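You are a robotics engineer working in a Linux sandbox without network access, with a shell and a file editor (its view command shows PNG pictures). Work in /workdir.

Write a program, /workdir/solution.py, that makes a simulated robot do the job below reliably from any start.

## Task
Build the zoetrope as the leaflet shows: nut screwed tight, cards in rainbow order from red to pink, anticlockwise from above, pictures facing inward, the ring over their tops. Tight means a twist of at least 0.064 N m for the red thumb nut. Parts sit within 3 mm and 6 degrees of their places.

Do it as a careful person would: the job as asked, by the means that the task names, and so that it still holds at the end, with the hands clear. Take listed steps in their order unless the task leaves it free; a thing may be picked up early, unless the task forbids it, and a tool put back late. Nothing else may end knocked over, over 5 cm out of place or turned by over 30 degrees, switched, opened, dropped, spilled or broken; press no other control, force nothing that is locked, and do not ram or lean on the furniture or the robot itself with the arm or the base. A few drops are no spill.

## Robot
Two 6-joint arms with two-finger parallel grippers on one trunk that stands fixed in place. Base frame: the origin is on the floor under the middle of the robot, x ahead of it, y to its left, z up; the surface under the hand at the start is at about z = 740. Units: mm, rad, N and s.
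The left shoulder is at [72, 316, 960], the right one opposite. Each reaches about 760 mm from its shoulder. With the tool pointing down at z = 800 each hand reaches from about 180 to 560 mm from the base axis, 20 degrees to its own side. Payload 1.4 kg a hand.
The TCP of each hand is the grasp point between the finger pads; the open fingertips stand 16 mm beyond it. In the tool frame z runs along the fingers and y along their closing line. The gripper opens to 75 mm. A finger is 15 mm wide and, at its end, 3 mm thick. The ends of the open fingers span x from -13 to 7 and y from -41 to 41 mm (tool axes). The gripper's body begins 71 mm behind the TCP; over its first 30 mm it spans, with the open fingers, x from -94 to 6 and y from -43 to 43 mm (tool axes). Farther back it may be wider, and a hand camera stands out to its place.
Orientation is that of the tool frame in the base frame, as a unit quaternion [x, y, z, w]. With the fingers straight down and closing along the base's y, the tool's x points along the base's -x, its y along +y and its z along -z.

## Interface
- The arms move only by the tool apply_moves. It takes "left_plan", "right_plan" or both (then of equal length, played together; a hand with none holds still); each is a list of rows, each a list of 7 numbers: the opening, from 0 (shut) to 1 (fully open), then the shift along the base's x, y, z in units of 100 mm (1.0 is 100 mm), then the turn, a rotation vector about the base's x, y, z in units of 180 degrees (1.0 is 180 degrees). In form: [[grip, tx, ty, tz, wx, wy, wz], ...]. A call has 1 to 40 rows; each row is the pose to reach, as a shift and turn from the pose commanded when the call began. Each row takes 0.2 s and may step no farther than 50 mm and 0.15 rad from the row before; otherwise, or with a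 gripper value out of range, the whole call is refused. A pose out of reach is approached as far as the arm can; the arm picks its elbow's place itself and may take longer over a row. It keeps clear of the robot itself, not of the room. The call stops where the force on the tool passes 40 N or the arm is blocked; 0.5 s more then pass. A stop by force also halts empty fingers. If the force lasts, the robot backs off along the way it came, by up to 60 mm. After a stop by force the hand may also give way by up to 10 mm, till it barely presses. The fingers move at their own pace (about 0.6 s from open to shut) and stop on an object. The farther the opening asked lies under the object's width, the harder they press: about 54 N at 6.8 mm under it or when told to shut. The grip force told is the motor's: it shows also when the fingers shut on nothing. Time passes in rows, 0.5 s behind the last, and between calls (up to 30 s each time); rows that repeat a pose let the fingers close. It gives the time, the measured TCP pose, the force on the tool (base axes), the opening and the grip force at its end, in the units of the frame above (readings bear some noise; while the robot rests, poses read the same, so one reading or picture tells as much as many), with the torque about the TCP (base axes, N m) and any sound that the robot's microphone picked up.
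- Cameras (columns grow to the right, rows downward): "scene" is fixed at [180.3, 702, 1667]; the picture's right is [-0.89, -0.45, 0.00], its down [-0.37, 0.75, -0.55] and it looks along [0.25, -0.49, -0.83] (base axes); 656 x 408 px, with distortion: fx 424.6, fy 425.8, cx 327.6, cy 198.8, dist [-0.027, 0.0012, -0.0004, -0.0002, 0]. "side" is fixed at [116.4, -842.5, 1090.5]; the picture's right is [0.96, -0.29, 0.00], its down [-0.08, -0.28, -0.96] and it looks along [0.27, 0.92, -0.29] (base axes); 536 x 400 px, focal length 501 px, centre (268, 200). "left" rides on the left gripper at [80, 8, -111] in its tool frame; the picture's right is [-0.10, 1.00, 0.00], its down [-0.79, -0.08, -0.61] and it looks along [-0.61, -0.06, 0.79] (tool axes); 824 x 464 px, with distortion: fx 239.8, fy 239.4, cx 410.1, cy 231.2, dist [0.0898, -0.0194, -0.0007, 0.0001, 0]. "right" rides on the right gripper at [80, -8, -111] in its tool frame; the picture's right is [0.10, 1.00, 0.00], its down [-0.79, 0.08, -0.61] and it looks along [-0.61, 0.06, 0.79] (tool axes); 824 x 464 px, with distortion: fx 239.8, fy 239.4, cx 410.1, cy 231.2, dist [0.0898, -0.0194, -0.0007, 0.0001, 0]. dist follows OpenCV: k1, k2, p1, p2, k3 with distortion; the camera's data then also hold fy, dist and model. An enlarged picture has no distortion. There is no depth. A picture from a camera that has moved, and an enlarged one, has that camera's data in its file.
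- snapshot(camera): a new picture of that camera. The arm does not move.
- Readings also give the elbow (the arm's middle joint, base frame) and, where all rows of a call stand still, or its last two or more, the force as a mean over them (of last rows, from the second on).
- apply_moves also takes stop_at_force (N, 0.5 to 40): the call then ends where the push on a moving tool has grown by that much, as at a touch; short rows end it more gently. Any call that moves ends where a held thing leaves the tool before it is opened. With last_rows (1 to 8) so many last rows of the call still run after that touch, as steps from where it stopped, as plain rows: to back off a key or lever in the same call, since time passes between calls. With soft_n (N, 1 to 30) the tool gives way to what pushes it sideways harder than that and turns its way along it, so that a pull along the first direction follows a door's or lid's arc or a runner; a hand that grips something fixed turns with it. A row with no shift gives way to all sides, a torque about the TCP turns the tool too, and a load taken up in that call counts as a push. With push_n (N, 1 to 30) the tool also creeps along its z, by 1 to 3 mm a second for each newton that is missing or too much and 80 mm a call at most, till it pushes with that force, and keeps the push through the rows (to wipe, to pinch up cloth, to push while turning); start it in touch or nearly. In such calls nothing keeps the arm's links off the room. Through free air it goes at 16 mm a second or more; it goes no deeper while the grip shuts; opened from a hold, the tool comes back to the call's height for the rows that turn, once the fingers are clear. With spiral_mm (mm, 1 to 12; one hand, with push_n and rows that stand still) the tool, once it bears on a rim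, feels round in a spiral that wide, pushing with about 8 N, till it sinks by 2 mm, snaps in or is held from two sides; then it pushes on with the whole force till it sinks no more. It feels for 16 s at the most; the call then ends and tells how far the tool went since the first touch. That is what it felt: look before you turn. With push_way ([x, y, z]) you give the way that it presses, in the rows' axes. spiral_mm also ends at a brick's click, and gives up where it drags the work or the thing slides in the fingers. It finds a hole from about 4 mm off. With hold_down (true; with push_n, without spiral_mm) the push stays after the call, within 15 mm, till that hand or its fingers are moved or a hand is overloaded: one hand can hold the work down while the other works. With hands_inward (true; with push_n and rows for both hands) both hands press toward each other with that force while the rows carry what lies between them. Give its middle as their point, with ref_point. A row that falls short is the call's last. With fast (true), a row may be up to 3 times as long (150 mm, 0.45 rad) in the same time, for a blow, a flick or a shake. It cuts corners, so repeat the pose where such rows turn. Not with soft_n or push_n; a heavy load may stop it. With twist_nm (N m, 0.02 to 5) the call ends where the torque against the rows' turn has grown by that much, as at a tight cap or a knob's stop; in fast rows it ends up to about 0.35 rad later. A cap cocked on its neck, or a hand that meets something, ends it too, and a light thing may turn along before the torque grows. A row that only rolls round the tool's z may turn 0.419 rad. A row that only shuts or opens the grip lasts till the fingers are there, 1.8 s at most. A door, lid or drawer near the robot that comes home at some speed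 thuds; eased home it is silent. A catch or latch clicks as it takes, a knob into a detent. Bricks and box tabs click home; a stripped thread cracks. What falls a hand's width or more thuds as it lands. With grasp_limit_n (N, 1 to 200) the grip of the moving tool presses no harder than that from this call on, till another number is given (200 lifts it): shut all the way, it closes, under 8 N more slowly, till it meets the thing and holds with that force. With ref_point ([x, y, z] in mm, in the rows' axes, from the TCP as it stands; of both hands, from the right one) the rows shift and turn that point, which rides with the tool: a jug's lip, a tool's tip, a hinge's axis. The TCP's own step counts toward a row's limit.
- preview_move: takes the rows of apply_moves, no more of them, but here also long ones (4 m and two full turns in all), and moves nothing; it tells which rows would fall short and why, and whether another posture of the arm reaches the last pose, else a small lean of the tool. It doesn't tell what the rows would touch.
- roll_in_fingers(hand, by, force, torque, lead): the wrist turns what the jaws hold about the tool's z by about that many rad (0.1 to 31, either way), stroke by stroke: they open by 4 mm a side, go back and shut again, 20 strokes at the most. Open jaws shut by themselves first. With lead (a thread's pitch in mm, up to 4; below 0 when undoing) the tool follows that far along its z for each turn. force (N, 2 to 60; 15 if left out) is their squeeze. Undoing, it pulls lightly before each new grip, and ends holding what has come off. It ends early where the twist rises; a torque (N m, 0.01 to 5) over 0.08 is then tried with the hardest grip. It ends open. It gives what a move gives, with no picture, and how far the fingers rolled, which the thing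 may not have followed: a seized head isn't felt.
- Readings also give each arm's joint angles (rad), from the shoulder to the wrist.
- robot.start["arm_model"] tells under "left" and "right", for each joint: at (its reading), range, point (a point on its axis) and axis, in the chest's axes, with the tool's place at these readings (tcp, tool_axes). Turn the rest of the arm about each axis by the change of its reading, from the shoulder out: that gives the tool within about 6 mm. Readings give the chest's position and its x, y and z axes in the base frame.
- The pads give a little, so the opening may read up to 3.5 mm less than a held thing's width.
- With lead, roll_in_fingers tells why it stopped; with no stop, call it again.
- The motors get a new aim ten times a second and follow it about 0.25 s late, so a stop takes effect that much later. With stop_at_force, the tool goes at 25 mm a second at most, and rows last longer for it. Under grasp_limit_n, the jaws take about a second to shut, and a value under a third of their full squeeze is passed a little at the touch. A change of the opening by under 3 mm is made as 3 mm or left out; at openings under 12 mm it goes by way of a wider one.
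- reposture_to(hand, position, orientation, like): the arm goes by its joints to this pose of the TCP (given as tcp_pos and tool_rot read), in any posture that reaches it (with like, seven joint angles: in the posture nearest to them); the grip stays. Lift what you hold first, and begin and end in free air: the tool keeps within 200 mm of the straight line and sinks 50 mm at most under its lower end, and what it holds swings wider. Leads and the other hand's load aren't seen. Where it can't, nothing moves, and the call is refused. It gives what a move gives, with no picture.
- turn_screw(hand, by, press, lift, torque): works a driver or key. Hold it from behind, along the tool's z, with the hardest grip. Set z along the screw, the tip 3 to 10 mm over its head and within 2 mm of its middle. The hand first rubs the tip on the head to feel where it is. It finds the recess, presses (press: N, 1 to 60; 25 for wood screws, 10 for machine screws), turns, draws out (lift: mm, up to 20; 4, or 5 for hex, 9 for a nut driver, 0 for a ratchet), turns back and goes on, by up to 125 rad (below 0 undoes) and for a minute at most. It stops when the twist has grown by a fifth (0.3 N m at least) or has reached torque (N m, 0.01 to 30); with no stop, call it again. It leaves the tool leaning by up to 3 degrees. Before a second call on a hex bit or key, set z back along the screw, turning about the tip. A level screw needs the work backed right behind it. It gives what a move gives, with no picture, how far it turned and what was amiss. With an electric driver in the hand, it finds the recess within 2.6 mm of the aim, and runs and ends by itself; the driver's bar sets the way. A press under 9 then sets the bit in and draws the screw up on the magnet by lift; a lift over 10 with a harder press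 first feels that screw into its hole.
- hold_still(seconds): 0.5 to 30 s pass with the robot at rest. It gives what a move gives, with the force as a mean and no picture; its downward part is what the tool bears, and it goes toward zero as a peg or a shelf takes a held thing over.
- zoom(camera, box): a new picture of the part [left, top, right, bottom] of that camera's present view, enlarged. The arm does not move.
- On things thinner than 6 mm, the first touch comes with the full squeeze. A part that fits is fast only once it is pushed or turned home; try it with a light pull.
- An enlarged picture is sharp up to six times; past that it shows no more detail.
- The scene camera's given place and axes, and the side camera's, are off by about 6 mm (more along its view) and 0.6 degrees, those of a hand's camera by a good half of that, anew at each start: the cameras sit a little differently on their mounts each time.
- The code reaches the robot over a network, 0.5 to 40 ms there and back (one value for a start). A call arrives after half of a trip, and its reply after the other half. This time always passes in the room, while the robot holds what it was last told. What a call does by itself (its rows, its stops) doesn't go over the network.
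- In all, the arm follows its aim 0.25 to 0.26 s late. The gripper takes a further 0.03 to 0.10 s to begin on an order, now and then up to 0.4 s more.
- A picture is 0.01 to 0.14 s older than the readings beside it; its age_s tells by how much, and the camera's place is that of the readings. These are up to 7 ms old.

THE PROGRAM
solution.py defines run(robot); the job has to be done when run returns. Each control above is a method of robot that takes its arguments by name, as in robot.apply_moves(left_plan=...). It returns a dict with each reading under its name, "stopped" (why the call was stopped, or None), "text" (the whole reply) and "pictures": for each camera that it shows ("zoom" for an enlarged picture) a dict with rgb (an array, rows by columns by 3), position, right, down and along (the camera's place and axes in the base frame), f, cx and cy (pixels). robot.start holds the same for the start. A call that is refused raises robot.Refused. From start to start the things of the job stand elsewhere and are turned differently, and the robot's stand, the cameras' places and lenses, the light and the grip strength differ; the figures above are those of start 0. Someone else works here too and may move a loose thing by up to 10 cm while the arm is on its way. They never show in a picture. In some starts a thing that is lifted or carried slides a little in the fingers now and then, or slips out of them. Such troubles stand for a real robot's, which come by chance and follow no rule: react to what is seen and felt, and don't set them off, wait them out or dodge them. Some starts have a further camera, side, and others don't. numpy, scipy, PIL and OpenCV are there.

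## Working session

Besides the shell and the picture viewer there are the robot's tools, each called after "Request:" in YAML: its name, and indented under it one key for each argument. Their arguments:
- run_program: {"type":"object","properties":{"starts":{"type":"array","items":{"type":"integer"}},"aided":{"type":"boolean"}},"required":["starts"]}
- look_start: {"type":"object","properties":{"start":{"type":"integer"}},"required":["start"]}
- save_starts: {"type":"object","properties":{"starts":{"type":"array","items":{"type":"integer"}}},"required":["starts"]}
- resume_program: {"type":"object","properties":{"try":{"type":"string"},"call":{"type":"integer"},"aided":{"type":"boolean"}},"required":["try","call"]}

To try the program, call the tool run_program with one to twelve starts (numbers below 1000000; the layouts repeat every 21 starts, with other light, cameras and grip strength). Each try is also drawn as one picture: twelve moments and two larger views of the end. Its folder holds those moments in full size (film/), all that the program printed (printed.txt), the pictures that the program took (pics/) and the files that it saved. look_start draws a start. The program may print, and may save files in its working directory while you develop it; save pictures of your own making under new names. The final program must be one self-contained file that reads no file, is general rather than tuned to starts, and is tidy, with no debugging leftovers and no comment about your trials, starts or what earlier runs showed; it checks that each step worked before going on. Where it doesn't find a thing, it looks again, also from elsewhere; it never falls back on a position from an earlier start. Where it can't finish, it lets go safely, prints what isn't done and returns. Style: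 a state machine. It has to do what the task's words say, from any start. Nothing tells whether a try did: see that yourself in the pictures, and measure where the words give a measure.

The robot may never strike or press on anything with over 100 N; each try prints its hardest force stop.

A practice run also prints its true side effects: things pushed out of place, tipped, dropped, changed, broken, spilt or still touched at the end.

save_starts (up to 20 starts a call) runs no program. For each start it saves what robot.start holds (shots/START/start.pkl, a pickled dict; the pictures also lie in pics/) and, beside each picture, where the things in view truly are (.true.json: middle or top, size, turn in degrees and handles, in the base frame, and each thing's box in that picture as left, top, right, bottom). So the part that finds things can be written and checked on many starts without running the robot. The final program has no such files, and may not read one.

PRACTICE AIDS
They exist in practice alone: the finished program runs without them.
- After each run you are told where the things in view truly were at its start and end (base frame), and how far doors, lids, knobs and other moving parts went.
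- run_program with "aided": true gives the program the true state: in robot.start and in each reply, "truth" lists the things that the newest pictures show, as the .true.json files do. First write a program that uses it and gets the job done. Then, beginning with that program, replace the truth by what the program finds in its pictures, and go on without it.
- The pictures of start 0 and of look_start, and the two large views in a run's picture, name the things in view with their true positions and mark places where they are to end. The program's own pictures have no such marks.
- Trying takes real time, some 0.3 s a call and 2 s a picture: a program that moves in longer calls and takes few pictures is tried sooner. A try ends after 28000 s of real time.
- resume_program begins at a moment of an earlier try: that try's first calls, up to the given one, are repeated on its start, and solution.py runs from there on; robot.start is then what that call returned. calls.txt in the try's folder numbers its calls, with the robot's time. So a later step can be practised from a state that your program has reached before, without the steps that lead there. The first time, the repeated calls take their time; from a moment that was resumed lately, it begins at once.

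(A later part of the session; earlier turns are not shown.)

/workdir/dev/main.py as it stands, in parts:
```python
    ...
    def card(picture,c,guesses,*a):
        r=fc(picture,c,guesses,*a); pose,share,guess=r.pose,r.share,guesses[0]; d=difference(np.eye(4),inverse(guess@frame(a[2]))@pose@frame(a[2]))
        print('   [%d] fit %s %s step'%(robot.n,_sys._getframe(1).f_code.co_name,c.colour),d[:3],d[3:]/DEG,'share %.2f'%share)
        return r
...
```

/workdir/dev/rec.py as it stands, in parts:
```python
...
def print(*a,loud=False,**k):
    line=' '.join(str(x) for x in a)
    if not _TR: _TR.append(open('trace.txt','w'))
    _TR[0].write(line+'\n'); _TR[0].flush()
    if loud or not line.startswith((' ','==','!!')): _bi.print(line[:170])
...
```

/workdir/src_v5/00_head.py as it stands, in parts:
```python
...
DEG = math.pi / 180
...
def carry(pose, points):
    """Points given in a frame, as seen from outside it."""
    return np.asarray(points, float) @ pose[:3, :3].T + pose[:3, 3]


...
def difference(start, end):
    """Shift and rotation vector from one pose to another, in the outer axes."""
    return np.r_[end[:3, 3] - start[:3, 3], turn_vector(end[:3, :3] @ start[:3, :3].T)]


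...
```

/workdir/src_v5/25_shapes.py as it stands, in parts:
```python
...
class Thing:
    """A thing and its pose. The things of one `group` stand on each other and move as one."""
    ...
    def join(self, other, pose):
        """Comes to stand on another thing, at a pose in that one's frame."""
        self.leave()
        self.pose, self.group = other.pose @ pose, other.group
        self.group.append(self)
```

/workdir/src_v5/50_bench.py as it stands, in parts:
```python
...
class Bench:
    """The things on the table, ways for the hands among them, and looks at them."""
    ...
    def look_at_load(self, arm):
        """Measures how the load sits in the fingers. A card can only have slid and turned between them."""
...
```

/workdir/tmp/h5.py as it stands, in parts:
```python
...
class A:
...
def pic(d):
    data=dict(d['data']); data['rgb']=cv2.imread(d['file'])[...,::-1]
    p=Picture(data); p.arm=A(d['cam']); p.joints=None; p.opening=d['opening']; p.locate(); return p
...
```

```bash
cd /workdir && sed -n 300,570p src/60_job.py
```

```text
        shop, nut = self.shop, self.shop.part("nut")
        self.arm = arm = shop.nearest_arms(nut.place)[0]
        shop.travel(arm, backed(pinch(nut.place + nut.kind.floor * UP, arm.bearing(nut.place), 0), nut), span(nut))
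        self.nut_height()
        arm.way_out = arm.aimed
        arm.steer(pinch(nut.place + nut.kind.floor * UP, arm.bearing(nut.place), 0))
        return "tighten_nut"

    def stroke(self, angle):
        """Takes a new grip on the nut and turns it clockwise. Tells how much of the angle the twist cut off."""
        arm, nut = self.arm, self.shop.part("nut")
        axis, hold = upright(*nut.place, arm.bearing(nut.place)), inverse(pinch(nut.kind.floor * UP, 0, 0))

        def roll(pose):
            return wrap(heading(-pose[:3, 0]) - arm.bearing(nut.place))

        arm.way_out = backed(arm.pose, nut)
        arm.set_grip(nut.kind.width + 10)
        arm.swivel(axis, hold, roll(arm.aimed), STROKE, 0.4, fast=True)
        arm.way_out = backed(arm.pose, nut)
        arm.set_grip(0, grasp_limit_n=15)
        self.shop.check_width(arm, nut)
        twist = {"twist_nm": 0.15} if angle > STROKE else {}
        stopped = arm.swivel(raised(axis, -3.5), hold, STROKE, STROKE - angle, 0.12, **twist)
        rest = roll(arm.pose) - (STROKE - angle)
        arm.way_out = backed(arm.pose, nut)
        arm.set_grip(nut.kind.width + 10)
        return rest if stopped else 0.0

    def tighten_nut(self):
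        """Screws the nut down until, twice running, it resists or turns the whole stand, and then a little farther.

        Either sign takes twice the twist that the task asks for.
        """
        turntable, signs = self.shop.part("turntable"), 0
        for _ in range(24):
            yaw = heading(turntable.pose[:3, 0])
            rest = self.stroke(2 * STROKE)
            seated = self.nut_height() < NUT_SEAT + 1.5
            followed = abs(wrap(yaw - heading(turntable.pose[:3, 0]), 45 * DEG)) > 4 * DEG
            signs = signs + 1 if seated and (followed or rest > (STROKE if signs else 0)) else 0
            if signs == 2:
                self.stroke(30 * DEG)
                self.tight = True
                self.shop.part("nut").join(self.shop.part("stand"), frame(NUT_SEAT * UP))
                self.arm.back_out()
                self.shop.look_at_stack(self.arm)
                return "take_card"
        raise Trouble("the nut does not come tight")

    # -- the cards

    def take_card(self):
        shop, cards = self.shop, self.shop.waiting_cards()
        if shop.holder(cards[0]):
            return "insert_card"
        choices = [shop.card_grasps(card) for card in cards]
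        if not all(choices):
            return "haul_rack"
        if len(cards) == len(RAINBOW):
            shop.first_slot = 0
            shop.first_slot = max(range(8), key=lambda index: shop.served_in_a_row(choices, index * math.pi / 4))
        grasp = shop.serving(choices[0])
        if not grasp:
            return "spin_turntable"
        rack = cards[0].group[0]
        self.rack_place = rack, inverse(rack.pose) @ cards[0].pose
        shop.pick(grasp)
        return "insert_card"

    def insert_card(self):
        """Brings the held card over its slot from outside, enters it and pushes it to the bottom."""
        shop, card = self.shop, self.shop.waiting_cards()[0]
        self.arm = arm = shop.holder(card)
        for offset in (0, 0, 0.6, -0.6, 1.2, -1.2):
            shop.travel(arm, card_tool(shop.mouth(card), arm.hold, 2.5, -25, 20, CARD_DIP))
            shop.look_at_load(arm)
            shop.look_at_stack(arm)
            arm.way_out = card_tool(shop.mouth(card), arm.hold, 2.5, 0, 12, CARD_DIP)
            arm.steer(arm.way_out, 6.0)
            self.aim_card(card, offset)
            if self.enter_slot(card):
                break
            arm.way_out = raised(arm.aimed, 24)
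            arm.back_out(5.0)
        else:
            raise Trouble(f"the {card.label} does not go into its slot")
        arm.move(card_tool(shop.mouth(card), arm.hold, 0, 0, -SLOT_DEPTH - 5, 0), 3.0)
        if self.card_corners(card)[:, 2].max() > 4.5 - SLOT_DEPTH:
            raise Trouble(f"the {card.label} does not go down in its slot")
        arm.move_by(4 * UP)
        return self.leave_load()

    def card_corners(self, card):
        """The lower corners of the held card in its slot's frame, that on the camera's side first."""
        near = math.copysign(CARD_SIZE[0] / 2, self.arm.hold[0, 0])
        return carry(inverse(self.shop.mouth(card)) @ self.arm.pose @ self.arm.hold, [(near, 0, 0), (-near, 0, 0)])

    def aim_card(self, card, offset):
        """Brings the card's lowest corner just over the slot, until a new look agrees."""
        shop, arm = self.shop, self.arm
        for _ in range(6):
            arm.steer(card_tool(shop.mouth(card), arm.hold, 2.5, offset, 3.5, CARD_DIP))
            shop.look_at_load(arm)
            shop.look_at_stack(arm)
            x, y, z = self.card_corners(card)[0]
            if abs(y - offset) < 0.35 and abs(CARD_SIZE[0] / 2 - abs(x) - 2.5) < 1.2 and abs(z - 3.5) < 1.5:
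                break

    def enter_slot(self, card):
        """Dips the corner in, runs it against the slot's end, which gives way, and stands the card up there.

        Tells whether both corners are in.
        """
        shop, arm, turntable = self.shop, self.arm, self.shop.part("turntable")
        way = math.copysign(DEG, arm.hold[0, 0])
        arm.move_by(-(self.card_corners(card)[0, 2] + 3.5) * UP, 2.0)
        steps = [(1.2, 0, -3.5, 8), (0, 0, -3.5, 8), (0, 1, -3.5, 8), (0, 1.5, -5, 6.3), (0, 2, -6.8, 4.5),
                 (0, 2.3, -8.4, 2.5), (0, 2.5, -10, 0.5)]
        arm.play(arm.following(card_tool(shop.mouth(card, spin * way), arm.hold, along, 0, height, dip * DEG)
                               for along, spin, height, dip in steps for _ in range(2)))
        turntable.move_to(turntable.pose @ upright(0, 0, 0, 2 * way))
        shop.look_at_stack(arm)
        corners = self.card_corners(card)
        return corners[:, 2].max() < -5.5 and abs(corners[0, 1]) < 2

    def card_stands(self, card):
        """Adds a card to the stack if it is seen at the bottom of its slot. Tells whether it was."""
        shop = self.shop
        shop.look_at_stack(self.arm)
        seat = shop.slot_of(card) @ frame(-SLOT_DEPTH * UP)
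        card.pose = shop.part("turntable").pose @ seat
        seen = shop.standing_card(self.arm, card, *IN_SLOT)
        if seen is None or seen[2, 3] - card.place[2] > 3.5:
            return False
        card.join(shop.part("turntable"), seat)
        return True

    def spin_turntable(self):
        """Turns the turntable by a standing card so that the next slots come within reach."""
        shop, turntable = self.shop, self.shop.part("turntable")
        choices, spins = [shop.card_grasps(card) for card in shop.waiting_cards()[:4]], np.arange(-180, 181, 15) * DEG
        counts = [shop.served_in_a_row(choices, spin) for spin in spins]
        ranks = sorted(((min(counts[max(0, i - 1):i + 2]) + counts[i], -abs(spin), spin)
                        for i, spin in enumerate(spins) if counts[i]), reverse=True)
        handles = [grasp for card in shop.stack if card.colour for grasp in shop.card_grasps(card)]
        for share, (_, _, spin), grasp in itertools.product((1, 0.5), ranks, handles):
            in_tool = grasp.hold @ inverse(grasp.thing.pose) @ turntable.pose
            arc = [turntable.pose @ upright(0, 0, 0, angle) @ inverse(in_tool) for angle in np.linspace(0, share * spin, 8)]
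            if shop.workable(grasp.arm, arc + [backed(arc[-1], grasp.thing)], 14, shop.obstacles(shop.stack)):
                self.spin_by(grasp, share * spin)
                return "take_card"
        raise Trouble("no card can turn the turntable")

    def spin_by(self, grasp, spin):
        shop, arm, card, turntable = self.shop, grasp.arm, grasp.thing, self.shop.part("turntable")
        shop.close_on(grasp, 20)
        axis, arm.way_out = level(turntable.pose), None
        try:
            arm.swivel(axis, inverse(arm.aimed) @ axis, 0, spin, 0.07)
        finally:
            done = heading((arm.pose @ grasp.hold)[:3, 0]) - heading(card.pose[:3, 0])
            turntable.move_to(turntable.pose @ upright(0, 0, 0, done))
            arm.way_out = backed(arm.pose, card)
        arm.set_grip(span(card) - 4)
        arm.back_out()
        shop.look_at_stack(arm)

    # -- racks that are too far

    def haul_rack(self):
        shop = self.shop
        rack = next(card.group[0] for card in shop.waiting_cards() if not shop.card_grasps(card))
        if not shop.draw_rack(rack, self.homes.setdefault(rack, rack.pose)):
            shop.make_room(rack)
        elif not all(map(shop.card_grasps, rack.group[1:])):
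            raise Trouble("the rack is still too far")
        return "take_card"

    def strayed_racks(self):
        """The racks that are far from their places, and that a push across their length brings nearer."""
        return [rack for rack, home in self.homes.items() if apart(rack.place, home[:3, 3]) > RACK_LEEWAY
                and abs(carry(inverse(rack.pose), home[:3, 3])[1]) > 10]

    def return_rack(self):
        """Pushes an emptied rack back to where it stood."""
        shop, rack = self.shop, self.strayed_racks()[0]
        arm, home = shop.nearest_arms(rack.place)[0], self.homes[rack][:3, 3]
        tilt = shop.push_tilt(arm, rack.pose, home, shop.obstacles([rack]))
        if tilt is None:
            raise Trouble("the rack cannot be pushed back")
        shop.push(arm, rack, home, tilt)
        if rack in self.strayed_racks():
            raise Trouble("the rack is not back in its place")
        return self.due()

    # -- the ring

    def fit_ring(self):
        """Lowers the ring until it rests with the cards' tops in its groove, and shifts it until it is centred."""
        yaw, arm = self.approach(self.shop.part("ring"), RING_SEAT, CARD_TOP + 18), self.arm
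        for offset in 2 * np.array(SEARCH):
            self.hover(yaw, CARD_TOP + 5, offset)
            self.touch_down()
            miss = self.ring_miss()
            if self.ring_is_down(miss):
                break
            arm.back_out(6.0)
        else:
            raise Trouble("the ring does not go over the cards")
        for _ in range(5):
            if miss is None or math.hypot(*miss[:2]) < 0.9:
                break
            rested = shifted(arm.aimed, -miss * (1, 1, 0))
            arm.move(raised(rested, 7), 3.0)
            arm.move(rested, 2.0)
            miss = self.ring_miss()
        return self.leave_load()

    def touch_down(self):
        """Lowers the load until something holds it up, and leaves a light push on it."""
        arm = self.arm
        for step in (10, *[3] * 7):
            arm.move_by(-step * UP, 2.5)
            if arm.held_up > 4:
                return arm.move_by((arm.held_up - 2.5) * UP, 2.0)
        raise Trouble(f"nothing bears the {arm.load.label}")

    def ring_miss(self):
        """How far the resting ring is from its seat, or None. The nut's depth is taken from the ring's, which is better seen."""
        shop, ring, nut = self.shop, self.shop.part("ring"), self.shop.part("nut")
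        shop.look_at_stack(self.arm)
        picture = shop.close_up(self.arm, ring)
        fit = Fit(picture, ring.pose, ring_outlines, (4, 4, 4, 0.03, 0.03, 1e-4), 4)
        if fit.share < WELL_SEEN:
            return None
        ring.pose, height = fit.pose, fit.pose[2, 3] - shop.axis(RING_SEAT)[2]
        middle = Fit(picture.screened_by(shop.things, nut), raised(nut.pose, height), nut_outlines,
                     (5, 5, 1e-3, 1e-3, 1e-3, 1e-4), 5)
        return np.r_[ring.place[:2] - middle.pose[:2, 3], height]

    def ring_is_down(self, miss):
        return miss is not None and miss[2] < 4 and lean(self.shop.part("ring").pose) < 3 * DEG

    def ring_lies(self):
        """Adds the ring to the stack if it is seen on the cards, and notes whether it is centred. Tells whether it was seen."""
        ring, stand = self.shop.part("ring"), self.shop.part("stand")
        ring.pose = upright(*self.shop.axis(RING_SEAT))
        miss = self.ring_miss()
        if miss is not None:
            leeway = 1.8 + 0.2 * self.troubles[len(stand.group) + 1]
            self.centred = self.ring_is_down(miss) and math.hypot(*miss[:2]) < leeway
            ring.join(stand, inverse(stand.pose) @ ring.pose)
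        return miss is not None

    def lift_ring(self):
        """Takes the ring off again, as it does not lie evenly."""
        shop, ring = self.shop, self.shop.part("ring")
        self.troubles[len(shop.stack)] += 1
        grasp = next(shop.distinct_grasps(shop.nearest_arms(ring.place), ring, level(ring.pose), MOUNTING_TILTS["ring"],
                                          shop.obstacles(shop.stack)), None)
        if grasp is None or self.setbacks >= TROUBLES_PER_PART:
            raise Trouble("the ring does not lie evenly on the cards")
        shop.pick(grasp)
        return "fit_ring"


def run(robot):
    Job(robot).run()
```

```bash
cd /workdir && cat tmp/h4.py; echo ------; cat tmp/h5.py; echo ------; cat tmp/h3.py; echo -----; cat dev/lite.py; cat tmp/f_r.txt; ls runs | tail -5; sed -n 252,275p src/10_arm.py
```

```text
"""dataset of held-card looks"""
import sys; sys.path.insert(0,'/workdir/dev')
from lite import *
out=[]
for name in sys.argv[1:]:
    R=Run(name); looks=R.calls('fit look_at_load '+COL)
    picks=R.calls('fit standing_card '+COL)
    cks=[int(x) for x in re.findall(r'checkpoint (\d+) t=\d+ next: insert_card',R.trace)]
    ends=[int(x) for x in re.findall(r'(?:checkpoint|TROUBLE at call) (\d+)',R.trace)]
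    seen=set()
    for ck in cks:
        job=R.job(ck+1); arm=[a for a in job.shop.arms if a.load][0]; card=arm.load
        if card.colour in seen: continue
        seen.add(card.colour); end=min([e for e in ends if e>ck]+[9999])
        entries=[n for n in R.calls('enter_slot') if ck<n<=end]
        ps=[]
        for n in [n for n in looks if ck<n<=end][:8]:
            p=R.pic(n,job); name_,kw,rep=R.log[n-1]
            ps.append(dict(n=n,file=R.files[n],data=dict(rep['pictures']['zoom']),cam=arm.camera_in_tool(),opening=p.opening,touched=any(e<n for e in entries)))
        out.append(dict(run=name,colour=card.colour,hold=arm.hold.copy(),pics=ps))
    print(name,len(out),flush=True)
pickle.dump(out,open('tmp/held2.pkl','wb'))
------
import sys; sys.path.insert(0,'/workdir/dev')
from off import *
import off
class A:
    def __init__(s,cam): s.cam=cam; s.load=None; s.hold=None
    def camera_in_tool(s): return s.cam
    def tool(s,j): return np.eye(4)
def pic(d):
    data=dict(d['data']); data['rgb']=cv2.imread(d['file'])[...,::-1]
    p=Picture(data); p.arm=A(d['cam']); p.joints=None; p.opening=d['opening']; p.locate(); return p
D=pickle.load(open('/workdir/tmp/held2.pkl','rb'))
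def angle(p,px):
    ray=p.pose[:3,:3]@np.r_[(px-p.centre)/p.focal,1]; return math.atan2(-ray[0],ray[2])/DEG
if __name__=='__main__':
  for c in D:
    hold=c['hold']; tilt=math.acos(min(1,-hold[2,2]))/DEG; print(c['run'],c['colour'],'tilt %.0f'%tilt)
    rows=[]
    for d in c['pics']:
        p=pic(d); ch=card_change(c['colour'])
        pose=Fit(p,hold,card_outlines(ch),(1e-3,0.4,1e-3,0.01,1e-5,0.003),5,0.005,pivot=71*UP).pose
        sg=card_corners(p,pose,ch); ex=p.pixels(carry(inverse(p.pose)@pose,sg.points)); r=[np.nan]*3
        for pt,t,e in zip(sg.points,sg.targets,ex): r[0 if pt[2]==0 else 1 if pt[0]==sg.points[0,0] else 2]=angle(p,t)-angle(p,e)
        rows.append('%d%s %5.2f %5.2f %5.2f'%(d['n'],'*' if d['touched'] else ' ',*r))
    print('    '+' | '.join(rows[:6]))
------
import sys; sys.path.insert(0,'/workdir/dev')
from lite import *
ims=[]
for name,ns in (('042_start53',(540,544)),('041_start25',(457,461,464)),('041_start32',(452,455,458)),('042_start29',(379,383)),('042_start29',(459,462))):
    R=Run(name); looks=R.calls('fit look_at_load '+COL); print(name,[n for n in looks if abs(n-ns[0])<15])
    job=R.job(ns[0]); arm=[a for a in job.shop.arms if a.load][0]; ck=max(c for c in R.cks if c<ns[0])
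    for n in [n for n in looks if ck<n<=ns[-1]]:
        p=R.pic(n,job); job.shop.close_up=lambda *a:p
        cc=off.card_corners; S=[]
        def spy(*a): S.append((cc(*a),a[1])); return S[-1][0]
        off.card_corners=spy; job.shop.look_at_load(arm); off.card_corners=cc
        if n in ns:
            im=np.clip(p.image*1.2,0,255).astype(np.uint8).copy(); sg,pose=S[0]
            ex=p.pixels(carry(inverse(p.pose)@pose,sg.points))
            for u in ex: cv2.line(im,(int(u[0])-30,int(u[1])),(int(u[0])-12,int(u[1])),(0,255,0),1)
            for u in sg.targets: cv2.line(im,(int(u[0])+12,int(u[1])),(int(u[0])+30,int(u[1])),(255,0,0),1)
            x=int(ex[:,0].mean()); im=im[:,x-70:x+70].copy(); cv2.putText(im,str(n),(2,20),0,0.6,(255,255,0),2); ims.append(cv2.resize(im,None,fx=2,fy=2))
            print(n,len(S),sg.points.tolist(),sg.targets.round(1).tolist())
tile(ims,6)
-----
"""light replay: pictures on demand"""
import sys,re; sys.path.insert(0,'/workdir/dev')
from off import *
import off
class Run:
    def __init__(s,name):
        s.name=name; s.d='/workdir/runs/'+name
        s.st,s.log=pickle.load(open(s.d+'/calls.pkl','rb')); s.trace=open(s.d+'/trace.txt').read()
        files=[f for f in sorted(glob.glob(s.d+'/pics/*.png'),key=lambda f:int(os.path.basename(f).split('_')[0])) if not os.path.basename(f).startswith('000_')]
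        ns=[i+1 for i,l in enumerate(s.log) if l[0] in('zoom','snapshot')]
        s.cks=sorted(int(f[-8:-4]) for f in glob.glob(s.d+'/ck_*.pkl'))
        first=int(re.search(r'\[(?:call )?(\d+)',s.trace)[1]); s.n0=0
        if s.cks and s.cks[-1]>len(s.log): s.n0=int(open(s.d+'/n0').read())
        s.files=dict(zip([n+s.n0 for n in ns],files[len(files)-len(ns):]))
    def job(s,n):
        ck=max(c for c in s.cks if c<n)
        return thaw(open(s.d+'/ck_%04d.pkl'%ck,'rb').read(),Fake(s.st))
    def pic(s,n,job):
        name,kw,rep=s.log[n-1-s.n0]; arm=[a for a in job.shop.arms if a.name==kw['camera']][0]
        arm.read(next(l[2] for l in s.log[n-1-s.n0::-1] if l[0]=='apply_moves' and kw['camera']+'_plan' in l[1]))
        data=dict(rep['pictures']['zoom' if name=='zoom' else kw['camera']]); data['rgb']=cv2.imread(s.files[n])[...,::-1]
        return arm.placed(data)
    def calls(s,pattern): return [int(x) for x in re.findall(r'\[(\d+)\] '+pattern,s.trace)]
COL='(?:red|orange|yellow|green|teal|blue|purple|pink)'
r0 OK 38s cpu, 260 calls 670s: Lstat38>426,112 Lcolt10 Rturt30 Lcol Lnut HAUL pur/28 -112,-19 y-21 Lblu Ltea/3 Lgre/3 Lyel Lpurt24 Lpint12 SPIN 45 Lredt12 Lora PUSH t30 rest 0 Rrin>450,-125 Lrin
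042_start29
042_start44
042_start53
042_start59
043_start59
    def back_out(self, pace=8.0):
        """Leaves the work by the way that was noted for it."""
        self.move(self.tool(self.within_reach(self.way_out, self.aim)), pace)

    def steer(self, goal, pace=8.0):
        """Moves so that the tool itself, which trails its aim, comes to a pose."""
        step, aimed = difference(self.pose, goal), self.aimed
        self.move(frame(aimed[:3, 3] + step[:3], turn(step[3:]) @ aimed[:3, :3]), pace)

    def settle(self, goal, within=0.8):
        for _ in range(3):
            step = difference(self.pose, goal)
            if np.linalg.norm(step[:3]) < within and np.linalg.norm(step[3:]) < within * DEG:
                return
            self.steer(goal)

    def swivel(self, axis, in_tool, start, end, pace, grip=None, **options):
        """Turns about the z of a frame, which lies at `in_tool` in the tool; `pace` is in rad a row."""
        angles = np.linspace(start, end, math.ceil(abs(end - start) / pace) + 1)
        poses = [axis @ upright(0, 0, 0, angle) @ inverse(in_tool) for angle in angles]
        approach = self.line(poses[0], 8.0)
        return self.play(approach + self.following(poses[1:], approach[-1]), grip, **options)

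    def pressing(self, joints, force):
```

```bash
cd /workdir && grep -n "def move" -A22 src/10_arm.py; cat dev/rec.py | head -120; cat dev/main.py; cat dev/build.py
```

```text
246:    def move(self, goal, pace=12.0, grip=None):
247-        self.play(self.line(goal, pace), grip)
248-
249:    def move_by(self, shift, pace=8.0, grip=None):
250-        self.move(shifted(self.aimed, shift), pace, grip)
251-
252-    def back_out(self, pace=8.0):
253-        """Leaves the work by the way that was noted for it."""
254-        self.move(self.tool(self.within_reach(self.way_out, self.aim)), pace)
255-
256-    def steer(self, goal, pace=8.0):
257-        """Moves so that the tool itself, which trails its aim, comes to a pose."""
258-        step, aimed = difference(self.pose, goal), self.aimed
259-        self.move(frame(aimed[:3, 3] + step[:3], turn(step[3:]) @ aimed[:3, :3]), pace)
260-
261-    def settle(self, goal, within=0.8):
262-        for _ in range(3):
263-            step = difference(self.pose, goal)
264-            if np.linalg.norm(step[:3]) < within and np.linalg.norm(step[3:]) < within * DEG:
265-                return
266-            self.steer(goal)
267-
268-    def swivel(self, axis, in_tool, start, end, pace, grip=None, **options):
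269-        """Turns about the z of a frame, which lies at `in_tool` in the tool; `pace` is in rad a row."""
270-        angles = np.linspace(start, end, math.ceil(abs(end - start) / pace) + 1)
271-        poses = [axis @ upright(0, 0, 0, angle) @ inverse(in_tool) for angle in angles]


# ---- development recorder
import pickle as _pk, base64 as _b64, zlib as _zl, io as _io
np.set_printoptions(precision=2, suppress=True, linewidth=170)
import builtins as _bi
_TR=[]
def print(*a,loud=False,**k):
    line=' '.join(str(x) for x in a)
    if not _TR: _TR.append(open('trace.txt','w'))
    _TR[0].write(line+'\n'); _TR[0].flush()
    if loud or not line.startswith((' ','==','!!')): _bi.print(line[:170])
class Recorder:
    def __init__(s,robot,n=0):
        s._r=robot; s.start=robot.start; s.Refused=robot.Refused; s.log=[]; s.n=n; s.truth=[]; s.t=0; s.note(robot.start)
    def note(s,r):
        if r.get('truth'): s.truth=r['truth']
    def __getattr__(s,name):
        if name.startswith('__'): raise AttributeError(name)
        f=getattr(s._r,name)
        def call(**kw):
            r=f(**kw); s.n+=1; s.note(r)
            if r.get('stopped'):
                print('   [call %d] STOPPED'%s.n,r['stopped'])
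                pass
            extra=[l for l in r.get('text','').split('\n') if name not in('zoom','snapshot') and not l.startswith(('left_','right_','t:','chest','stopped in row','stops so far','left joints allow','right joints allow'))]
            if extra: print('   [call %d %s]'%(s.n,name),' / '.join(extra)[:400])
            s.log.append((name,kw,{k:(v if k!='pictures' else {c:{a:b for a,b in p.items() if a!='rgb'} for c,p in v.items()}) for k,v in r.items()}))
            if 't' in r: s.t=r['t']
            return r
        return call
    def dump(s):
        _pk.dump(({k:v for k,v in s.start.items()},s.log),open('calls.pkl','wb'))
def _classes():
    return {k:v for k,v in globals().items() if isinstance(v,type)}
def freeze(obj):
    """plain-data copy of the program's objects"""
    memo={}; C={v:k for k,v in _classes().items()}
    def go(o):
        if isinstance(o,Recorder): return ('#robot',)
        if isinstance(o,Kind): return ('#kind',[k for k,v in KINDS.items() if v is o][0])
        if type(o) in C:
            if id(o) in memo: return ('#ref',id(o))
            memo[id(o)]=1
            return ('#obj',id(o),C[type(o)],{k:go(v) for k,v in o.__dict__.items() if k not in('image','reply','blind','screens') and not callable(v)})
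        if isinstance(o,(list,tuple,set)): return ('#seq',type(o).__name__,[go(v) for v in o])
        if isinstance(o,collections.Counter): return ('#val',o)
        if isinstance(o,dict): return ('#dict',[(go(k),go(v)) for k,v in o.items()])
        return ('#val',o)
    return _pk.dumps(go(obj))
def thaw(blob,robot):
    memo={}; C=_classes()
    def go(t):
        if t[0]=='#robot': return robot
        if t[0]=='#kind': return KINDS[t[1]]
        if t[0]=='#ref': return memo[t[1]]
        if t[0]=='#obj':
            o=memo[t[1]]=C[t[2]].__new__(C[t[2]])
            for k,v in t[3].items(): setattr(o,k,go(v))
            if t[2]=='Arm' and 'inward' not in t[3]: o.note_pitch(); o.limits[2,0]=0.06
            return o
        if t[0]=='#seq': return {'list':list,'tuple':tuple,'set':set}[t[1]](go(v) for v in t[2])
        if t[0]=='#dict': return {go(k):go(v) for k,v in t[1]}
        return t[1]
    return go(_pk.loads(blob))
def checkpoint(robot,obj,label):
    open('ck_%04d.pkl'%robot.n,'wb').write(freeze(obj)); print('== checkpoint %d t=%.0f %s'%(robot.n,robot.t,label))
CHECKPOINT=None
STRICT=False

# ---- development driver
import time as _time, sys as _sys
STOP_AT=None; EXPERIMENT=None
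def _instrument(robot):
    fi=Fit.__init__
    def fit(s,picture,guess,outlines,spread,reach,*a,**k):
        fi(s,picture,guess,outlines,spread,reach,*a,**k)
        who=_sys._getframe(1).f_code.co_name
        if who=='fit_card': return
        if who in('fit_slots',): return print('   [%d] fit slots share %.2f at'%(robot.n,s.share),s.pose[:3,3],'yaw %.1f'%(heading(s.pose[:3,0])/DEG))
        print('   [%d] fit %s %s step'%(robot.n,who,getattr(outlines,'__qualname__','').split('_')[0]),s.step[:3],s.step[3:]/DEG,'share %.2f'%s.share,'at',s.pose[:3,3])
    Fit.__init__=fit
    fc=fit_card
    def card(picture,c,guesses,*a):
        r=fc(picture,c,guesses,*a); pose,share,guess=r.pose,r.share,guesses[0]; d=difference(np.eye(4),inverse(guess@frame(a[2]))@pose@frame(a[2]))
        print('   [%d] fit %s %s step'%(robot.n,_sys._getframe(1).f_code.co_name,c.colour),d[:3],d[3:]/DEG,'share %.2f'%share)
        return r
    globals()['fit_card']=card
    def d(x):
        if isinstance(x,(bool,np.bool_,str)): return str(x)
        if isinstance(x,Thing): return x.label
        if isinstance(x,Arm): return x.name
        if isinstance(x,Grasp): return '%s %s tilt%.0f lean%.0f'%(x.arm.name,x.thing.label,math.acos(min(1,-x.hold[2,2]))/DEG,x.lean/DEG)
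        if isinstance(x,np.ndarray) and x.shape==(4,4): return 'tilt%.0f'%(math.acos(min(1,-x[2,2]))/DEG) if x[2,2]<0 else 'pose'
        return str(np.round(x,2)) if x is not None and np.size(x)<7 else str(x) if x is None else ''
    def trace(cls,name,head=True):
        f=getattr(cls,name)
        def g(s,*a,**k):
            if head: print(' [%d t=%.0f] %s('%(robot.n,robot.t,name)+', '.join(d(x) for x in a)+')')
            r=f(s,*a,**k)
            arm=getattr(s,'arm',None)
            if isinstance(r,(bool,np.bool_,float)) or name in('touch_down','ring_miss','card_corners','hover'):
                print('  [%d] %s ->'%(robot.n,name),d(r if not isinstance(r,np.ndarray) else r.ravel()),'lag',difference(arm.aimed,arm.pose)[:3] if arm else '')
            return r
        setattr(cls,name,g)
    for n in('pick','put','drag','find_again','bring','haul','push'): trace(Workshop,n)
    for n in('hover','aim_card','spin_by'): trace(Job,n)
    for n in('let_down','take_in','nut_height','stroke','enter_slot','ring_miss','thread_holds','touch_down','card_corners'): trace(Job,n,False)
    def state(name):
        f=getattr(Job,name)
        def g(s):
            t=_time.process_time()
            try: r=f(s)
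            except Trouble:
                print('!! TROUBLE at call',robot.n); raise
            s.state=r; checkpoint(robot,s,'next: %s (cpu %.0f)'%(r,_time.process_time()-t))
            if name=='survey':
                for x in s.shop.things: print('   ',x.label,x.place)
            return 'done' if r==STOP_AT else r
        setattr(Job,name,g)
    for n in 'survey recover find_part check_part place_stand mount_collar mount_turntable start_nut reach_nut tighten_nut take_card insert_card spin_turntable haul_rack return_rack fit_ring lift_ring'.split(): state(n)
def run(robot):
    robot=Recorder(robot,CHECKPOINT[0] if CHECKPOINT else 0)
    _instrument(robot)
    job=thaw(CHECKPOINT[1],robot) if CHECKPOINT else Job(robot)
    try:
        job.run()
        if EXPERIMENT: EXPERIMENT(job,robot)
    except Exception:
        import traceback
        tb=traceback.format_exc(); print(' '+tb); _bi.print('CRASH', ' | '.join(l.strip() for l in tb.split('\n')[-5:] if l.strip(' ~^'))[:300])
    finally: robot.dump()
"""build.py script.py [checkpoint file] -> solution.py"""
import sys,glob,base64,zlib,os,re
os.chdir('/workdir')
s='\n\n'.join(open(f).read() for f in sorted(glob.glob('src/*.py')))+open('dev/rec.py').read()
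if len(sys.argv)>2 and sys.argv[2]!='-':
    n=int(re.findall(r'ck_(\d+)',sys.argv[2])[0])
    s+='CHECKPOINT=(%d,_zl.decompress(_b64.b64decode(%r)))\n'%(n,base64.b64encode(zlib.compress(open(sys.argv[2],'rb').read())))
s+=(open('dev/main.py').read() if '/y' in sys.argv[1] else '')+open(sys.argv[1]).read()
if len(sys.argv)>3: s+='STOP_AT=%r\n'%sys.argv[3]
compile(s,'solution.py','exec'); open('solution.py','w').write(s); print(len(s.split('\n')),'lines')
```

```bash
cd /workdir && cat dev/off.py; python3 tmp/h5.py 2>&1 | cut -c1-170 | head -120
```

```text
"""offline harness: loads src and a recorded run"""
import sys,glob,pickle,os,json,time,numpy as np,cv2
sys.path.insert(0,'/workdir/dev')
from kin import layout
for _f in sorted(glob.glob('/workdir/src/*.py')):
    exec(compile(open(_f).read(),_f,'exec'),globals())
np.set_printoptions(precision=2,suppress=True,linewidth=170)
class Fake:
    def __init__(s,st): s.start=st
exec(open('/workdir/dev/rec.py').read()); del print
FILES={}
def load(d,ck=None):
    st,log=pickle.load(open(d+'/calls.pkl','rb'))
    r=Fake(st)
    if ck:
        global STATE
        STATE=thaw(open(ck,'rb').read(),r); B=getattr(STATE,'hands',STATE); arms={a.name:a for a in B.arms}; n0=int(ck.split('_')[-1][:-4])
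    else: arms={n:Arm(r,n) for n in('left','right')}; n0=0
    pics={}; files=[f for f in sorted(glob.glob(d+'/pics/*.png'),key=lambda f:int(os.path.basename(f).split('_')[0])) if not os.path.basename(f).startswith('000_')]
    files=files[len(files)-sum(l[0] in('zoom','snapshot') for l in log):]
    for i,(name,kw,rep) in enumerate(log):
        if 'left_tcp_pos' in rep:
            for a in arms.values():
                if name not in('zoom','snapshot') : a.read(rep)
        if name in('zoom','snapshot'): f=files.pop(0)
        if name in('zoom','snapshot'): FILES[i+1+n0]=f
        if name in('zoom','snapshot') and kw['camera'] in arms:
            key='zoom' if name=='zoom' else kw['camera']
            data=dict(rep['pictures'][key]); data['rgb']=cv2.imread(f)[...,::-1]
            p=arms[kw['camera']].placed(data); p.n=i+1+n0; p.zoom=name=='zoom'; pics[p.n]=p
    return arms,pics,log
def truth(s):
    out={}
    for t in layout(s%21): out.setdefault(t['name'],[]).append(t)
    return out
def overlay(p,items,scale=2,crop=None,gain=1.3,margin=0.015,reach=3,camera=None):
    """items: list of (pose, outlines)"""
    im=np.clip(p.image*gain,0,255).astype(np.uint8); im=cv2.resize(im,None,fx=scale,fy=scale,interpolation=cv2.INTER_CUBIC)
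    allp=[]
    for pose,ol in items:
        ic=inverse(p.pose if camera is None else camera)@pose
        for o in ol(inverse(ic)[:3,3]):
            seen=carry(ic,o.points); px=p.pixels(seen)[p.shows(seen,margin)]; allp.append(px)
            for u in px: cv2.circle(im,tuple(((u+.5)*scale*16-8).round().astype(int)),20,(0,255,0),-1,cv2.LINE_AA,4)
        if reach:
            sg=Sighting.of_edges(p,ic,ol,reach,margin)
            for u in sg.targets: cv2.circle(im,tuple(((u+.5)*scale*16-8).round().astype(int)),14,(255,0,255),-1,cv2.LINE_AA,4)
    if crop:
        px=np.vstack(allp)
        if len(px):
            lo=np.maximum(0,(px.min(0)-crop)*scale).astype(int); hi=((px.max(0)+crop)*scale).astype(int); im=im[lo[1]:hi[1],lo[0]:hi[0]]
    return im
def tile(ims,cols,path='/workdir/tmp/m.png',size=None):
    if size: ims=[cv2.resize(i,None,fx=min(size[0]/i.shape[1],size[1]/i.shape[0]),fy=min(size[0]/i.shape[1],size[1]/i.shape[0]),interpolation=cv2.INTER_AREA) for i in ims]
    h=max(i.shape[0] for i in ims); w=max(i.shape[1] for i in ims)
    ims=[np.pad(i,((0,h-i.shape[0]),(0,w-i.shape[1]),(0,0))) for i in ims]
    while len(ims)%cols: ims.append(ims[0]*0)
    cv2.imwrite(path,np.vstack([np.hstack(ims[i:i+cols]) for i in range(0,len(ims),cols)])[...,::-1])
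def replay(d,ck):
    """job of a checkpoint, and the run's pictures located by its calibration"""
    d='/workdir/runs/'+d
    st,log=pickle.load(open(d+'/calls.pkl','rb'))
    job=thaw(open(d+'/ck_%04d.pkl'%ck,'rb').read(),Fake(st))
    arms,pics,log=load(d); job.hands=getattr(job,'shop',None) or job.hands; A={a.name:a for a in job.hands.arms}
    for p in pics.values(): p.arm=A[p.arm.name]; p.locate()
    return job,pics,log
041_start25 blue tilt 12
    355  -0.35 -0.60 -0.44 | 359  -0.38 -0.60 -0.45 | 362  -0.41 -0.60  0.00 | 365  -0.47 -0.61 -0.45 | 368  -0.50 -0.61 -0.45 | 371  -0.47 -0.60 -0.45
041_start25 teal tilt 0
    423   0.13 -0.04 -0.04 | 427  -0.02 -0.05 -0.04 | 430  -0.01 -0.04 -0.04
041_start25 green tilt 24
    457   0.49  0.45   nan | 461   0.47  0.41   nan | 464   0.58  0.44   nan | 467   0.57  0.41   nan | 470   0.54  0.42   nan | 473   0.55  0.41   nan
041_start25 yellow tilt 0
    502  -0.54 -0.76 -0.48 | 506  -0.59 -0.75 -0.47
041_start25 purple tilt 0
    551   0.10 -0.28 -0.50 | 555  -0.02 -0.26 -0.50 | 558  -0.02 -0.26 -0.49 | 561  -0.01 -0.26 -0.49
041_start25 pink tilt 0
    589  -0.06 -0.07 -0.12 | 593  -0.19 -0.04 -0.12 | 596  -0.19 -0.04 -0.12 | 599  -0.20 -0.04 -0.12 | 606* -0.08 -0.04 -0.12 | 610* -0.21 -0.04 -0.12
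041_start25 red tilt 0
    637  -0.32 -0.44 -0.36 | 641  -0.28 -0.46 -0.35 | 644  -0.28 -0.44 -0.35
041_start25 orange tilt 0
    669   0.09  0.26  0.05 | 673   0.18  0.27  0.05 | 676   0.02  0.27  0.05
041_start32 blue tilt 0
    390  -0.46 -0.60 -0.45 | 394  -0.43 -0.62 -0.45
041_start32 teal tilt 24
    422  -0.34 -0.97 -0.72 | 426  -0.35 -0.98 -2.15 | 429  -0.46 -0.95 -0.72 | 432  -0.36 -0.95 -0.74 | 439* -0.34 -0.96 -0.50 | 443* -0.46 -0.95 -0.72
041_start32 green tilt 0
    484   0.44  0.64  0.51 | 488   0.35  0.63  0.51 | 491   0.29  0.62  0.52 | 494   0.36  0.62  0.51
041_start32 yellow tilt 12
    519   0.34  0.09  0.07 | 523   0.22  0.10  0.08 | 526   0.22  0.10  0.06 | 529   0.25  0.11  0.08
041_start32 purple tilt 0
    555   0.07  0.48  0.36 | 559  -1.58  0.49  0.35 | 562   0.11  0.51  0.35
041_start32 pink tilt 12
    585   0.09 -0.47 -0.53 | 589   0.03 -0.44 -0.51 | 592  -0.02 -0.44 -0.53 | 595  -0.04 -0.44 -0.51 | 598   0.00 -0.45 -0.52 | 601  -0.05 -0.44 -0.52
041_start32 red tilt 12
    626   0.08 -0.26 -0.21 | 630  -0.93 -0.24 -0.20 | 633   0.08 -0.25 -0.20 | 636  -0.08 -0.27 -0.20 | 639  -0.06 -0.25 -0.20
041_start32 orange tilt 12
    681   1.21  0.89   nan | 685   1.13  0.90   nan | 688   1.20  0.90   nan | 691   1.10  0.88   nan | 694   1.11  0.88   nan
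041_start38 blue tilt 12
    320   0.22 -0.01 -0.06 | 324   0.29 -0.04 -0.06 | 327   0.21 -0.04 -0.06
041_start38 teal tilt 24
    353   0.04 -0.23   nan | 357  -0.05 -0.23   nan | 360   0.01 -0.23   nan | 363  -0.03 -0.23 -0.11 | 366   0.06 -0.23   nan | 369   0.02 -0.23   nan
041_start38 green tilt 0
    399   0.11  0.30  0.15 | 403   0.03  0.30  0.16
041_start38 yellow tilt 0
    427  -0.29 -0.19 -0.25 | 431  -0.39 -0.19 -0.26 | 434  -0.30 -0.19 -0.25 | 437  -0.27 -0.19 -0.25 | 440  -0.39 -0.19 -0.26
041_start38 purple tilt 0
    467   0.14 -0.21 -0.39 | 471   0.07 -0.18 -0.39 | 474   0.07 -0.20 -0.40
041_start38 pink tilt 12
    497   0.84  0.58  0.60 | 501   0.68  0.57  0.46 | 504   0.71  0.58  0.46 | 507   0.71  0.57  0.63 | 510   0.82  0.58  0.46 | 513  -0.94  0.57  0.90
041_start38 red tilt 12
    551  -0.09 -0.13 -0.17 | 555  -0.18 -0.12 -0.21 | 558  -0.19 -0.11 -0.21 | 561  -0.19 -0.11 -0.21 | 564  -0.16 -0.11 -0.21 | 567  -0.16 -0.08 -0.21
041_start38 orange tilt 12
    596  -0.13  0.02  0.04 | 600  -0.22  0.03  0.04 | 603  -0.15  0.02  0.06 | 606  -0.15  0.03  0.05
041_start23 blue tilt 0
    404   0.24  0.37  0.32 | 408   0.18  0.37  0.34 | 411   0.16  0.37  0.34 | 418*  0.44  0.28  0.39 | 422*  0.40  0.29  0.38 | 425*  0.36  0.29  0.38
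042_start53 blue tilt 0
    360  -0.63 -0.22 -0.26 | 364  -0.60 -0.21 -0.24
042_start53 teal tilt 12
    389   0.31 -0.63 -0.65 | 393   0.25 -0.61 -0.66 | 396   0.13 -0.63 -0.66
042_start53 green tilt 0
    424   0.01 -1.58 -1.42 | 428  -0.11 -1.58 -1.41 | 431   0.04 -1.57 -1.41 | 434   0.04 -1.58 -1.41 | 437  -0.08 -1.58 -1.41
042_start53 yellow tilt 12
    460   0.55  0.61  0.43 | 464   0.46  0.62  0.43 | 467   0.49  0.62  0.44 | 470   0.48  0.61  0.43 | 473   0.64  0.60  0.43 | 476   0.49  0.61  0.43
042_start53 purple tilt 0
    501  -0.43 -0.86 -1.15 | 505  -0.40 -0.84 -1.13 | 508  -0.57 -0.83 -1.13 | 511  -0.59 -0.86 -1.14 | 514  -0.58 -0.86 -1.14 | 517  -0.57 -0.86 -1.14
042_start53 pink tilt 12
    540   0.55 -0.38 -0.09 | 544   0.50 -0.38  1.73 | 547   0.40 -0.38 -1.00 | 550    nan -0.97  0.58 | 553    nan -2.29  2.87
042_start59 blue tilt 12
    377   0.48  0.68  0.49 | 381   0.32  0.67  0.49 | 384   0.34  0.67  0.49
042_start59 teal tilt 0
    407   0.08  0.30  0.16 | 411   0.10  0.29  0.16 | 414   0.06  0.30  0.15 | 417  -0.06  0.30  0.15 | 420  -0.05  0.30  0.16 | 423   0.03  0.29  0.15
042_start59 green tilt 24
    449   0.02 -0.60   nan | 453   0.10  2.66 -0.42 | 456   0.08 -0.56 -0.44 | 459   0.07 -0.56   nan | 462  -0.00 -0.54 -0.43 | 465   0.01 -0.55 -2.27
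042_start59 yellow tilt 0
    488   0.23  0.53  0.47 | 492   0.11  0.54  0.45 | 495   0.11  0.54  0.45 | 498   0.11  0.54  0.46 | 501   0.09  0.54  0.47
042_start59 purple tilt 0
    539   0.41  0.78  0.64 | 543   0.33  0.79  0.64 | 546   0.43  0.78  0.63 | 549   0.38  0.78  0.63 | 552   0.31  0.77  0.63 | 555   0.29  0.80  0.64
042_start59 pink tilt 0
    607  -0.26 -0.02  0.05 | 611  -0.25 -0.01  0.08 | 614  -0.30 -0.01  0.08 | 617  -0.39 -0.00  0.07 | 620  -0.38 -0.01  0.07
042_start59 red tilt 0
    643  -0.11  0.16  0.10 | 647  -0.04  0.17  0.11 | 650  -0.03  0.17  0.11 | 653  -0.01  0.17  0.10
042_start59 orange tilt 0
    680  -0.59 -0.82 -0.74 | 684  -0.51 -0.81 -0.73 | 687  -0.50 -0.82 -0.74 | 690  -0.52 -0.80 -0.74 | 693    nan -0.81 -0.74 | 696    nan -0.80 -0.74
042_start44 blue tilt 0
    345  -0.58 -1.67 -1.57 | 349  -0.58 -1.68 -1.58 | 352  -0.68 -1.68 -1.59 | 355  -0.68 -1.67 -1.58
042_start44 teal tilt 0
    381  -0.39 -1.66 -1.74 | 385  -0.43 -1.68 -1.75 | 388  -0.43 -1.68 -1.75 | 391  -0.46 -1.68 -1.75 | 394  -0.47 -1.68 -1.75
042_start44 green tilt 24
    420  -0.25 -1.61 -1.29 | 424  -0.29 -1.65 -1.29 | 427  -0.28 -1.66 -1.29 | 430  -0.31 -1.66 -1.29
042_start44 yellow tilt 0
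    452   0.40  0.57  0.52 | 456   0.32  0.55  0.51 | 459   0.29  0.56  0.52
042_start44 purple tilt 12
    489   0.07  0.06  0.22 | 493   0.10  0.05  0.21 | 496   0.01  0.06  0.68 | 499   0.02  0.05  0.23 | 502   0.06  0.06  0.22 | 505   0.05  0.05  0.63
042_start44 pink tilt 0
    545  -0.09 -0.12 -0.05 | 549  -0.11 -0.16 -0.06 | 552  -0.13 -0.16 -0.06 | 555  -0.19 -0.17 -0.06 | 558  -0.18 -0.16 -0.07 | 561  -0.15 -0.17 -0.07
042_start44 red tilt 0
    588   0.22  0.29  0.18 | 592   0.10  0.28  0.18
042_start44 orange tilt 0
    614   0.41  0.58  0.40 | 618   0.31  0.58  0.39
042_start29 blue tilt 0
    334   0.03 -0.09 -0.03 | 338   0.02 -0.10 -0.02 | 341  -0.02 -0.10 -0.02 | 344   0.04 -0.09 -0.02 | 347   0.04 -0.10 -0.02 | 350  -0.01 -0.09 -0.03
042_start29 teal tilt 24
    379   0.16  0.27  1.04 | 383   0.02  0.23  0.29 | 386   0.07  0.23  0.30 | 389   0.17  0.22  0.30 | 392   0.12  0.24  0.30
042_start29 green tilt 0
    420  -0.09 -0.00 -0.17 | 424  -0.15 -0.01 -0.17
042_start29 yellow tilt 0
    449  -0.08 -0.04 -0.12 | 453  -0.16 -0.04 -0.13 | 456  -0.14 -0.03 -0.13 | 459  -0.15 -0.04 -0.13 | 462  -0.10 -0.03 -0.11 | 465  -0.07 -0.03 -0.12
042_start29 purple tilt 0
    494  -0.15 -0.28 -0.31 | 498  -0.14 -0.29 -0.31 | 501  -0.14 -0.29 -0.31
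042_start29 pink tilt 0
    524   0.14  0.02 -0.08 | 528   0.18  0.02 -0.07 | 531   0.04  0.02 -0.07 | 534   0.01  0.01 -0.08 | 537   0.07  0.02 -0.08 | 540   0.01  0.01 -0.08
042_start29 red tilt 0
    565  -0.17 -0.82 -0.93 | 569  -0.27 -0.81 -0.94 | 572  -0.16 -0.81 -0.94 | 575  -0.30 -0.82 -0.94 | 578  -0.28 -0.81 -0.93 | 581  -0.17 -0.81 -0.93
042_start29 orange tilt 24
    621   0.17 -0.05 -0.07 | 625   0.05 -0.05 -0.08 | 628   0.02 -0.05 -0.07 | 631   0.07 -0.06 -0.07 | 634   0.11 -0.05 -0.08 | 637   0.08 -0.02 -0.08
```

```bash
cd /workdir && cp -r src src_v6 && cat > tmp/h6.py <<'EOF'
import sys; sys.path.insert(0,'/workdir/tmp')
from h5 import *
verbose='-v' in sys.argv
shop=Bench([]); bad=0; n=0; devs=[]
for c in D:
    a=A(None); a.hold=c['hold'].copy(); card=Thing('card',np.eye(4)); card.colour=c['colour']; card.label='x'; a.load=card
    rows=[]; near=math.copysign(23,a.hold[0,0])
    for d in c['pics']:
        p=pic(d); shop.close_up=lambda *x:p
        try: shop.look_at_load(a)
        except Trouble: rows.append((d['n'],d['touched'],np.nan,np.nan,np.nan)); continue
        dd=carry(a.hold,(near,0,0))-carry(c['hold'],(near,0,0)); th=difference(c['hold'],a.hold)[4]/DEG
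        rows.append((d['n'],d['touched'],dd[0],dd[2],th))
    R=np.array([r[2:] for r in rows if not r[1]]); dev=np.abs(R-np.nanmedian(R,0)); devs.append(dev)
    flag=np.isnan(dev).any() or (dev>(0.8,1.5,1.2)).any(); bad+=flag
    if flag or verbose: print(c['run'],c['colour'],' | '.join('%d%s %4.1f %4.1f %4.1f'%(r[0],'*' if r[1] else '',*r[2:]) for r in rows))
devs=np.vstack(devs); print('carries flagged',bad,'of',len(D),'rms',np.sqrt(np.nanmean(devs**2,0)),'max',np.nanmax(devs,0))
EOF
time python3 tmp/h6.py
```

```text
041_start25 blue 355  1.0  0.6 -0.0 | 359  1.2  0.5  0.0 | 362  1.8 -2.0 -0.6 | 365  1.6  0.1  0.1 | 368  1.7  0.0  0.2 | 371  1.6  0.1  0.2 | 378*  1.1  0.6  0.0 | 382*  1.9 -1.3 -0.2
041_start25 green 457 -1.6  0.1 -0.5 | 461 -0.3 -6.3  3.2 | 464 -1.8  0.0 -0.8 | 467 -0.7 -6.1  2.8 | 470 -1.7 -0.2 -0.8 | 473 -0.6 -6.3  2.8 | 476 -1.7 -0.1 -0.8
041_start32 teal 422  0.7  2.1 -0.2 | 426 -0.2  8.4  3.1 | 429  0.1  8.1  3.3 | 432 -0.2  8.3  3.1 | 439* -0.3  8.4  3.1 | 443*  0.1  8.1  3.4 | 446* -0.3  8.3  3.1 | 449* -0.1  8.2  3.3
041_start32 purple 555  0.1 -1.1  0.4 | 559 -5.2  2.6 -1.7 | 562  0.1 -0.9  0.5
041_start32 red 626 -0.6  1.3 -0.3 | 630  3.7 -2.8  1.2 | 633 -0.6  1.2 -0.3 | 636  0.1  0.6 -0.1 | 639  0.1  0.7 -0.1
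041_start32 orange 681 -4.1  0.2 -1.5 | 685 -3.7  0.0 -1.2 | 688 -4.7  2.8 -0.7 | 691 -4.3  2.6 -0.4 | 694 -4.3  2.6 -0.4
041_start38 pink 497 -3.1  0.5 -1.0 | 501 -2.5  0.6 -0.6 | 504 -2.7  0.8 -0.6 | 507 -1.8 -2.5 -1.5 | 510 -3.1  1.2 -0.8 | 513  5.2 -8.5  1.1 | 516 -3.4  1.4 -0.9
042_start53 purple 501  0.4  4.0  0.3 | 505  0.2  4.2  0.3 | 508  1.0  3.6  0.7 | 511  1.1  3.5  0.6 | 514  1.0  3.5  0.6 | 517  1.0  3.6  0.6
042_start53 pink 540 -2.4  2.4 -1.5 | 544 -0.0 -7.0 -3.9 | 547  2.9 -17.4 -6.4 | 550  nan  nan  nan | 553  nan  nan  nan
042_start44 purple 489 -0.1 -0.9 -0.3 | 493 -0.1 -0.8 -0.4 | 496  0.8 -3.8 -0.9 | 499  0.2 -1.3 -0.3 | 502  0.0 -1.1 -0.3 | 505  0.1 -1.1 -0.3 | 508  0.4 -2.3 -0.6
042_start29 teal 379  0.2 -4.1 -1.8 | 383  0.3 -1.6 -0.2 | 386  0.0 -1.3 -0.2 | 389 -0.4 -0.7 -0.3 | 392 -0.2 -1.0 -0.3
042_start29 red 565 -0.5  3.8 -0.4 | 569 -0.1  3.7 -0.1 | 572 -0.7  4.1 -0.3 | 575  0.1  3.5 -0.0 | 578 -0.0  3.6 -0.1 | 581 -0.6  4.0 -0.3 | 584 -5.9  7.8 -2.6
carries flagged 12 of 55 rms [0.81 1.43 0.56] max [ 7.84 10.38  3.69]
real	0m17.526s
user	0m17.410s
sys	0m0.091s
```

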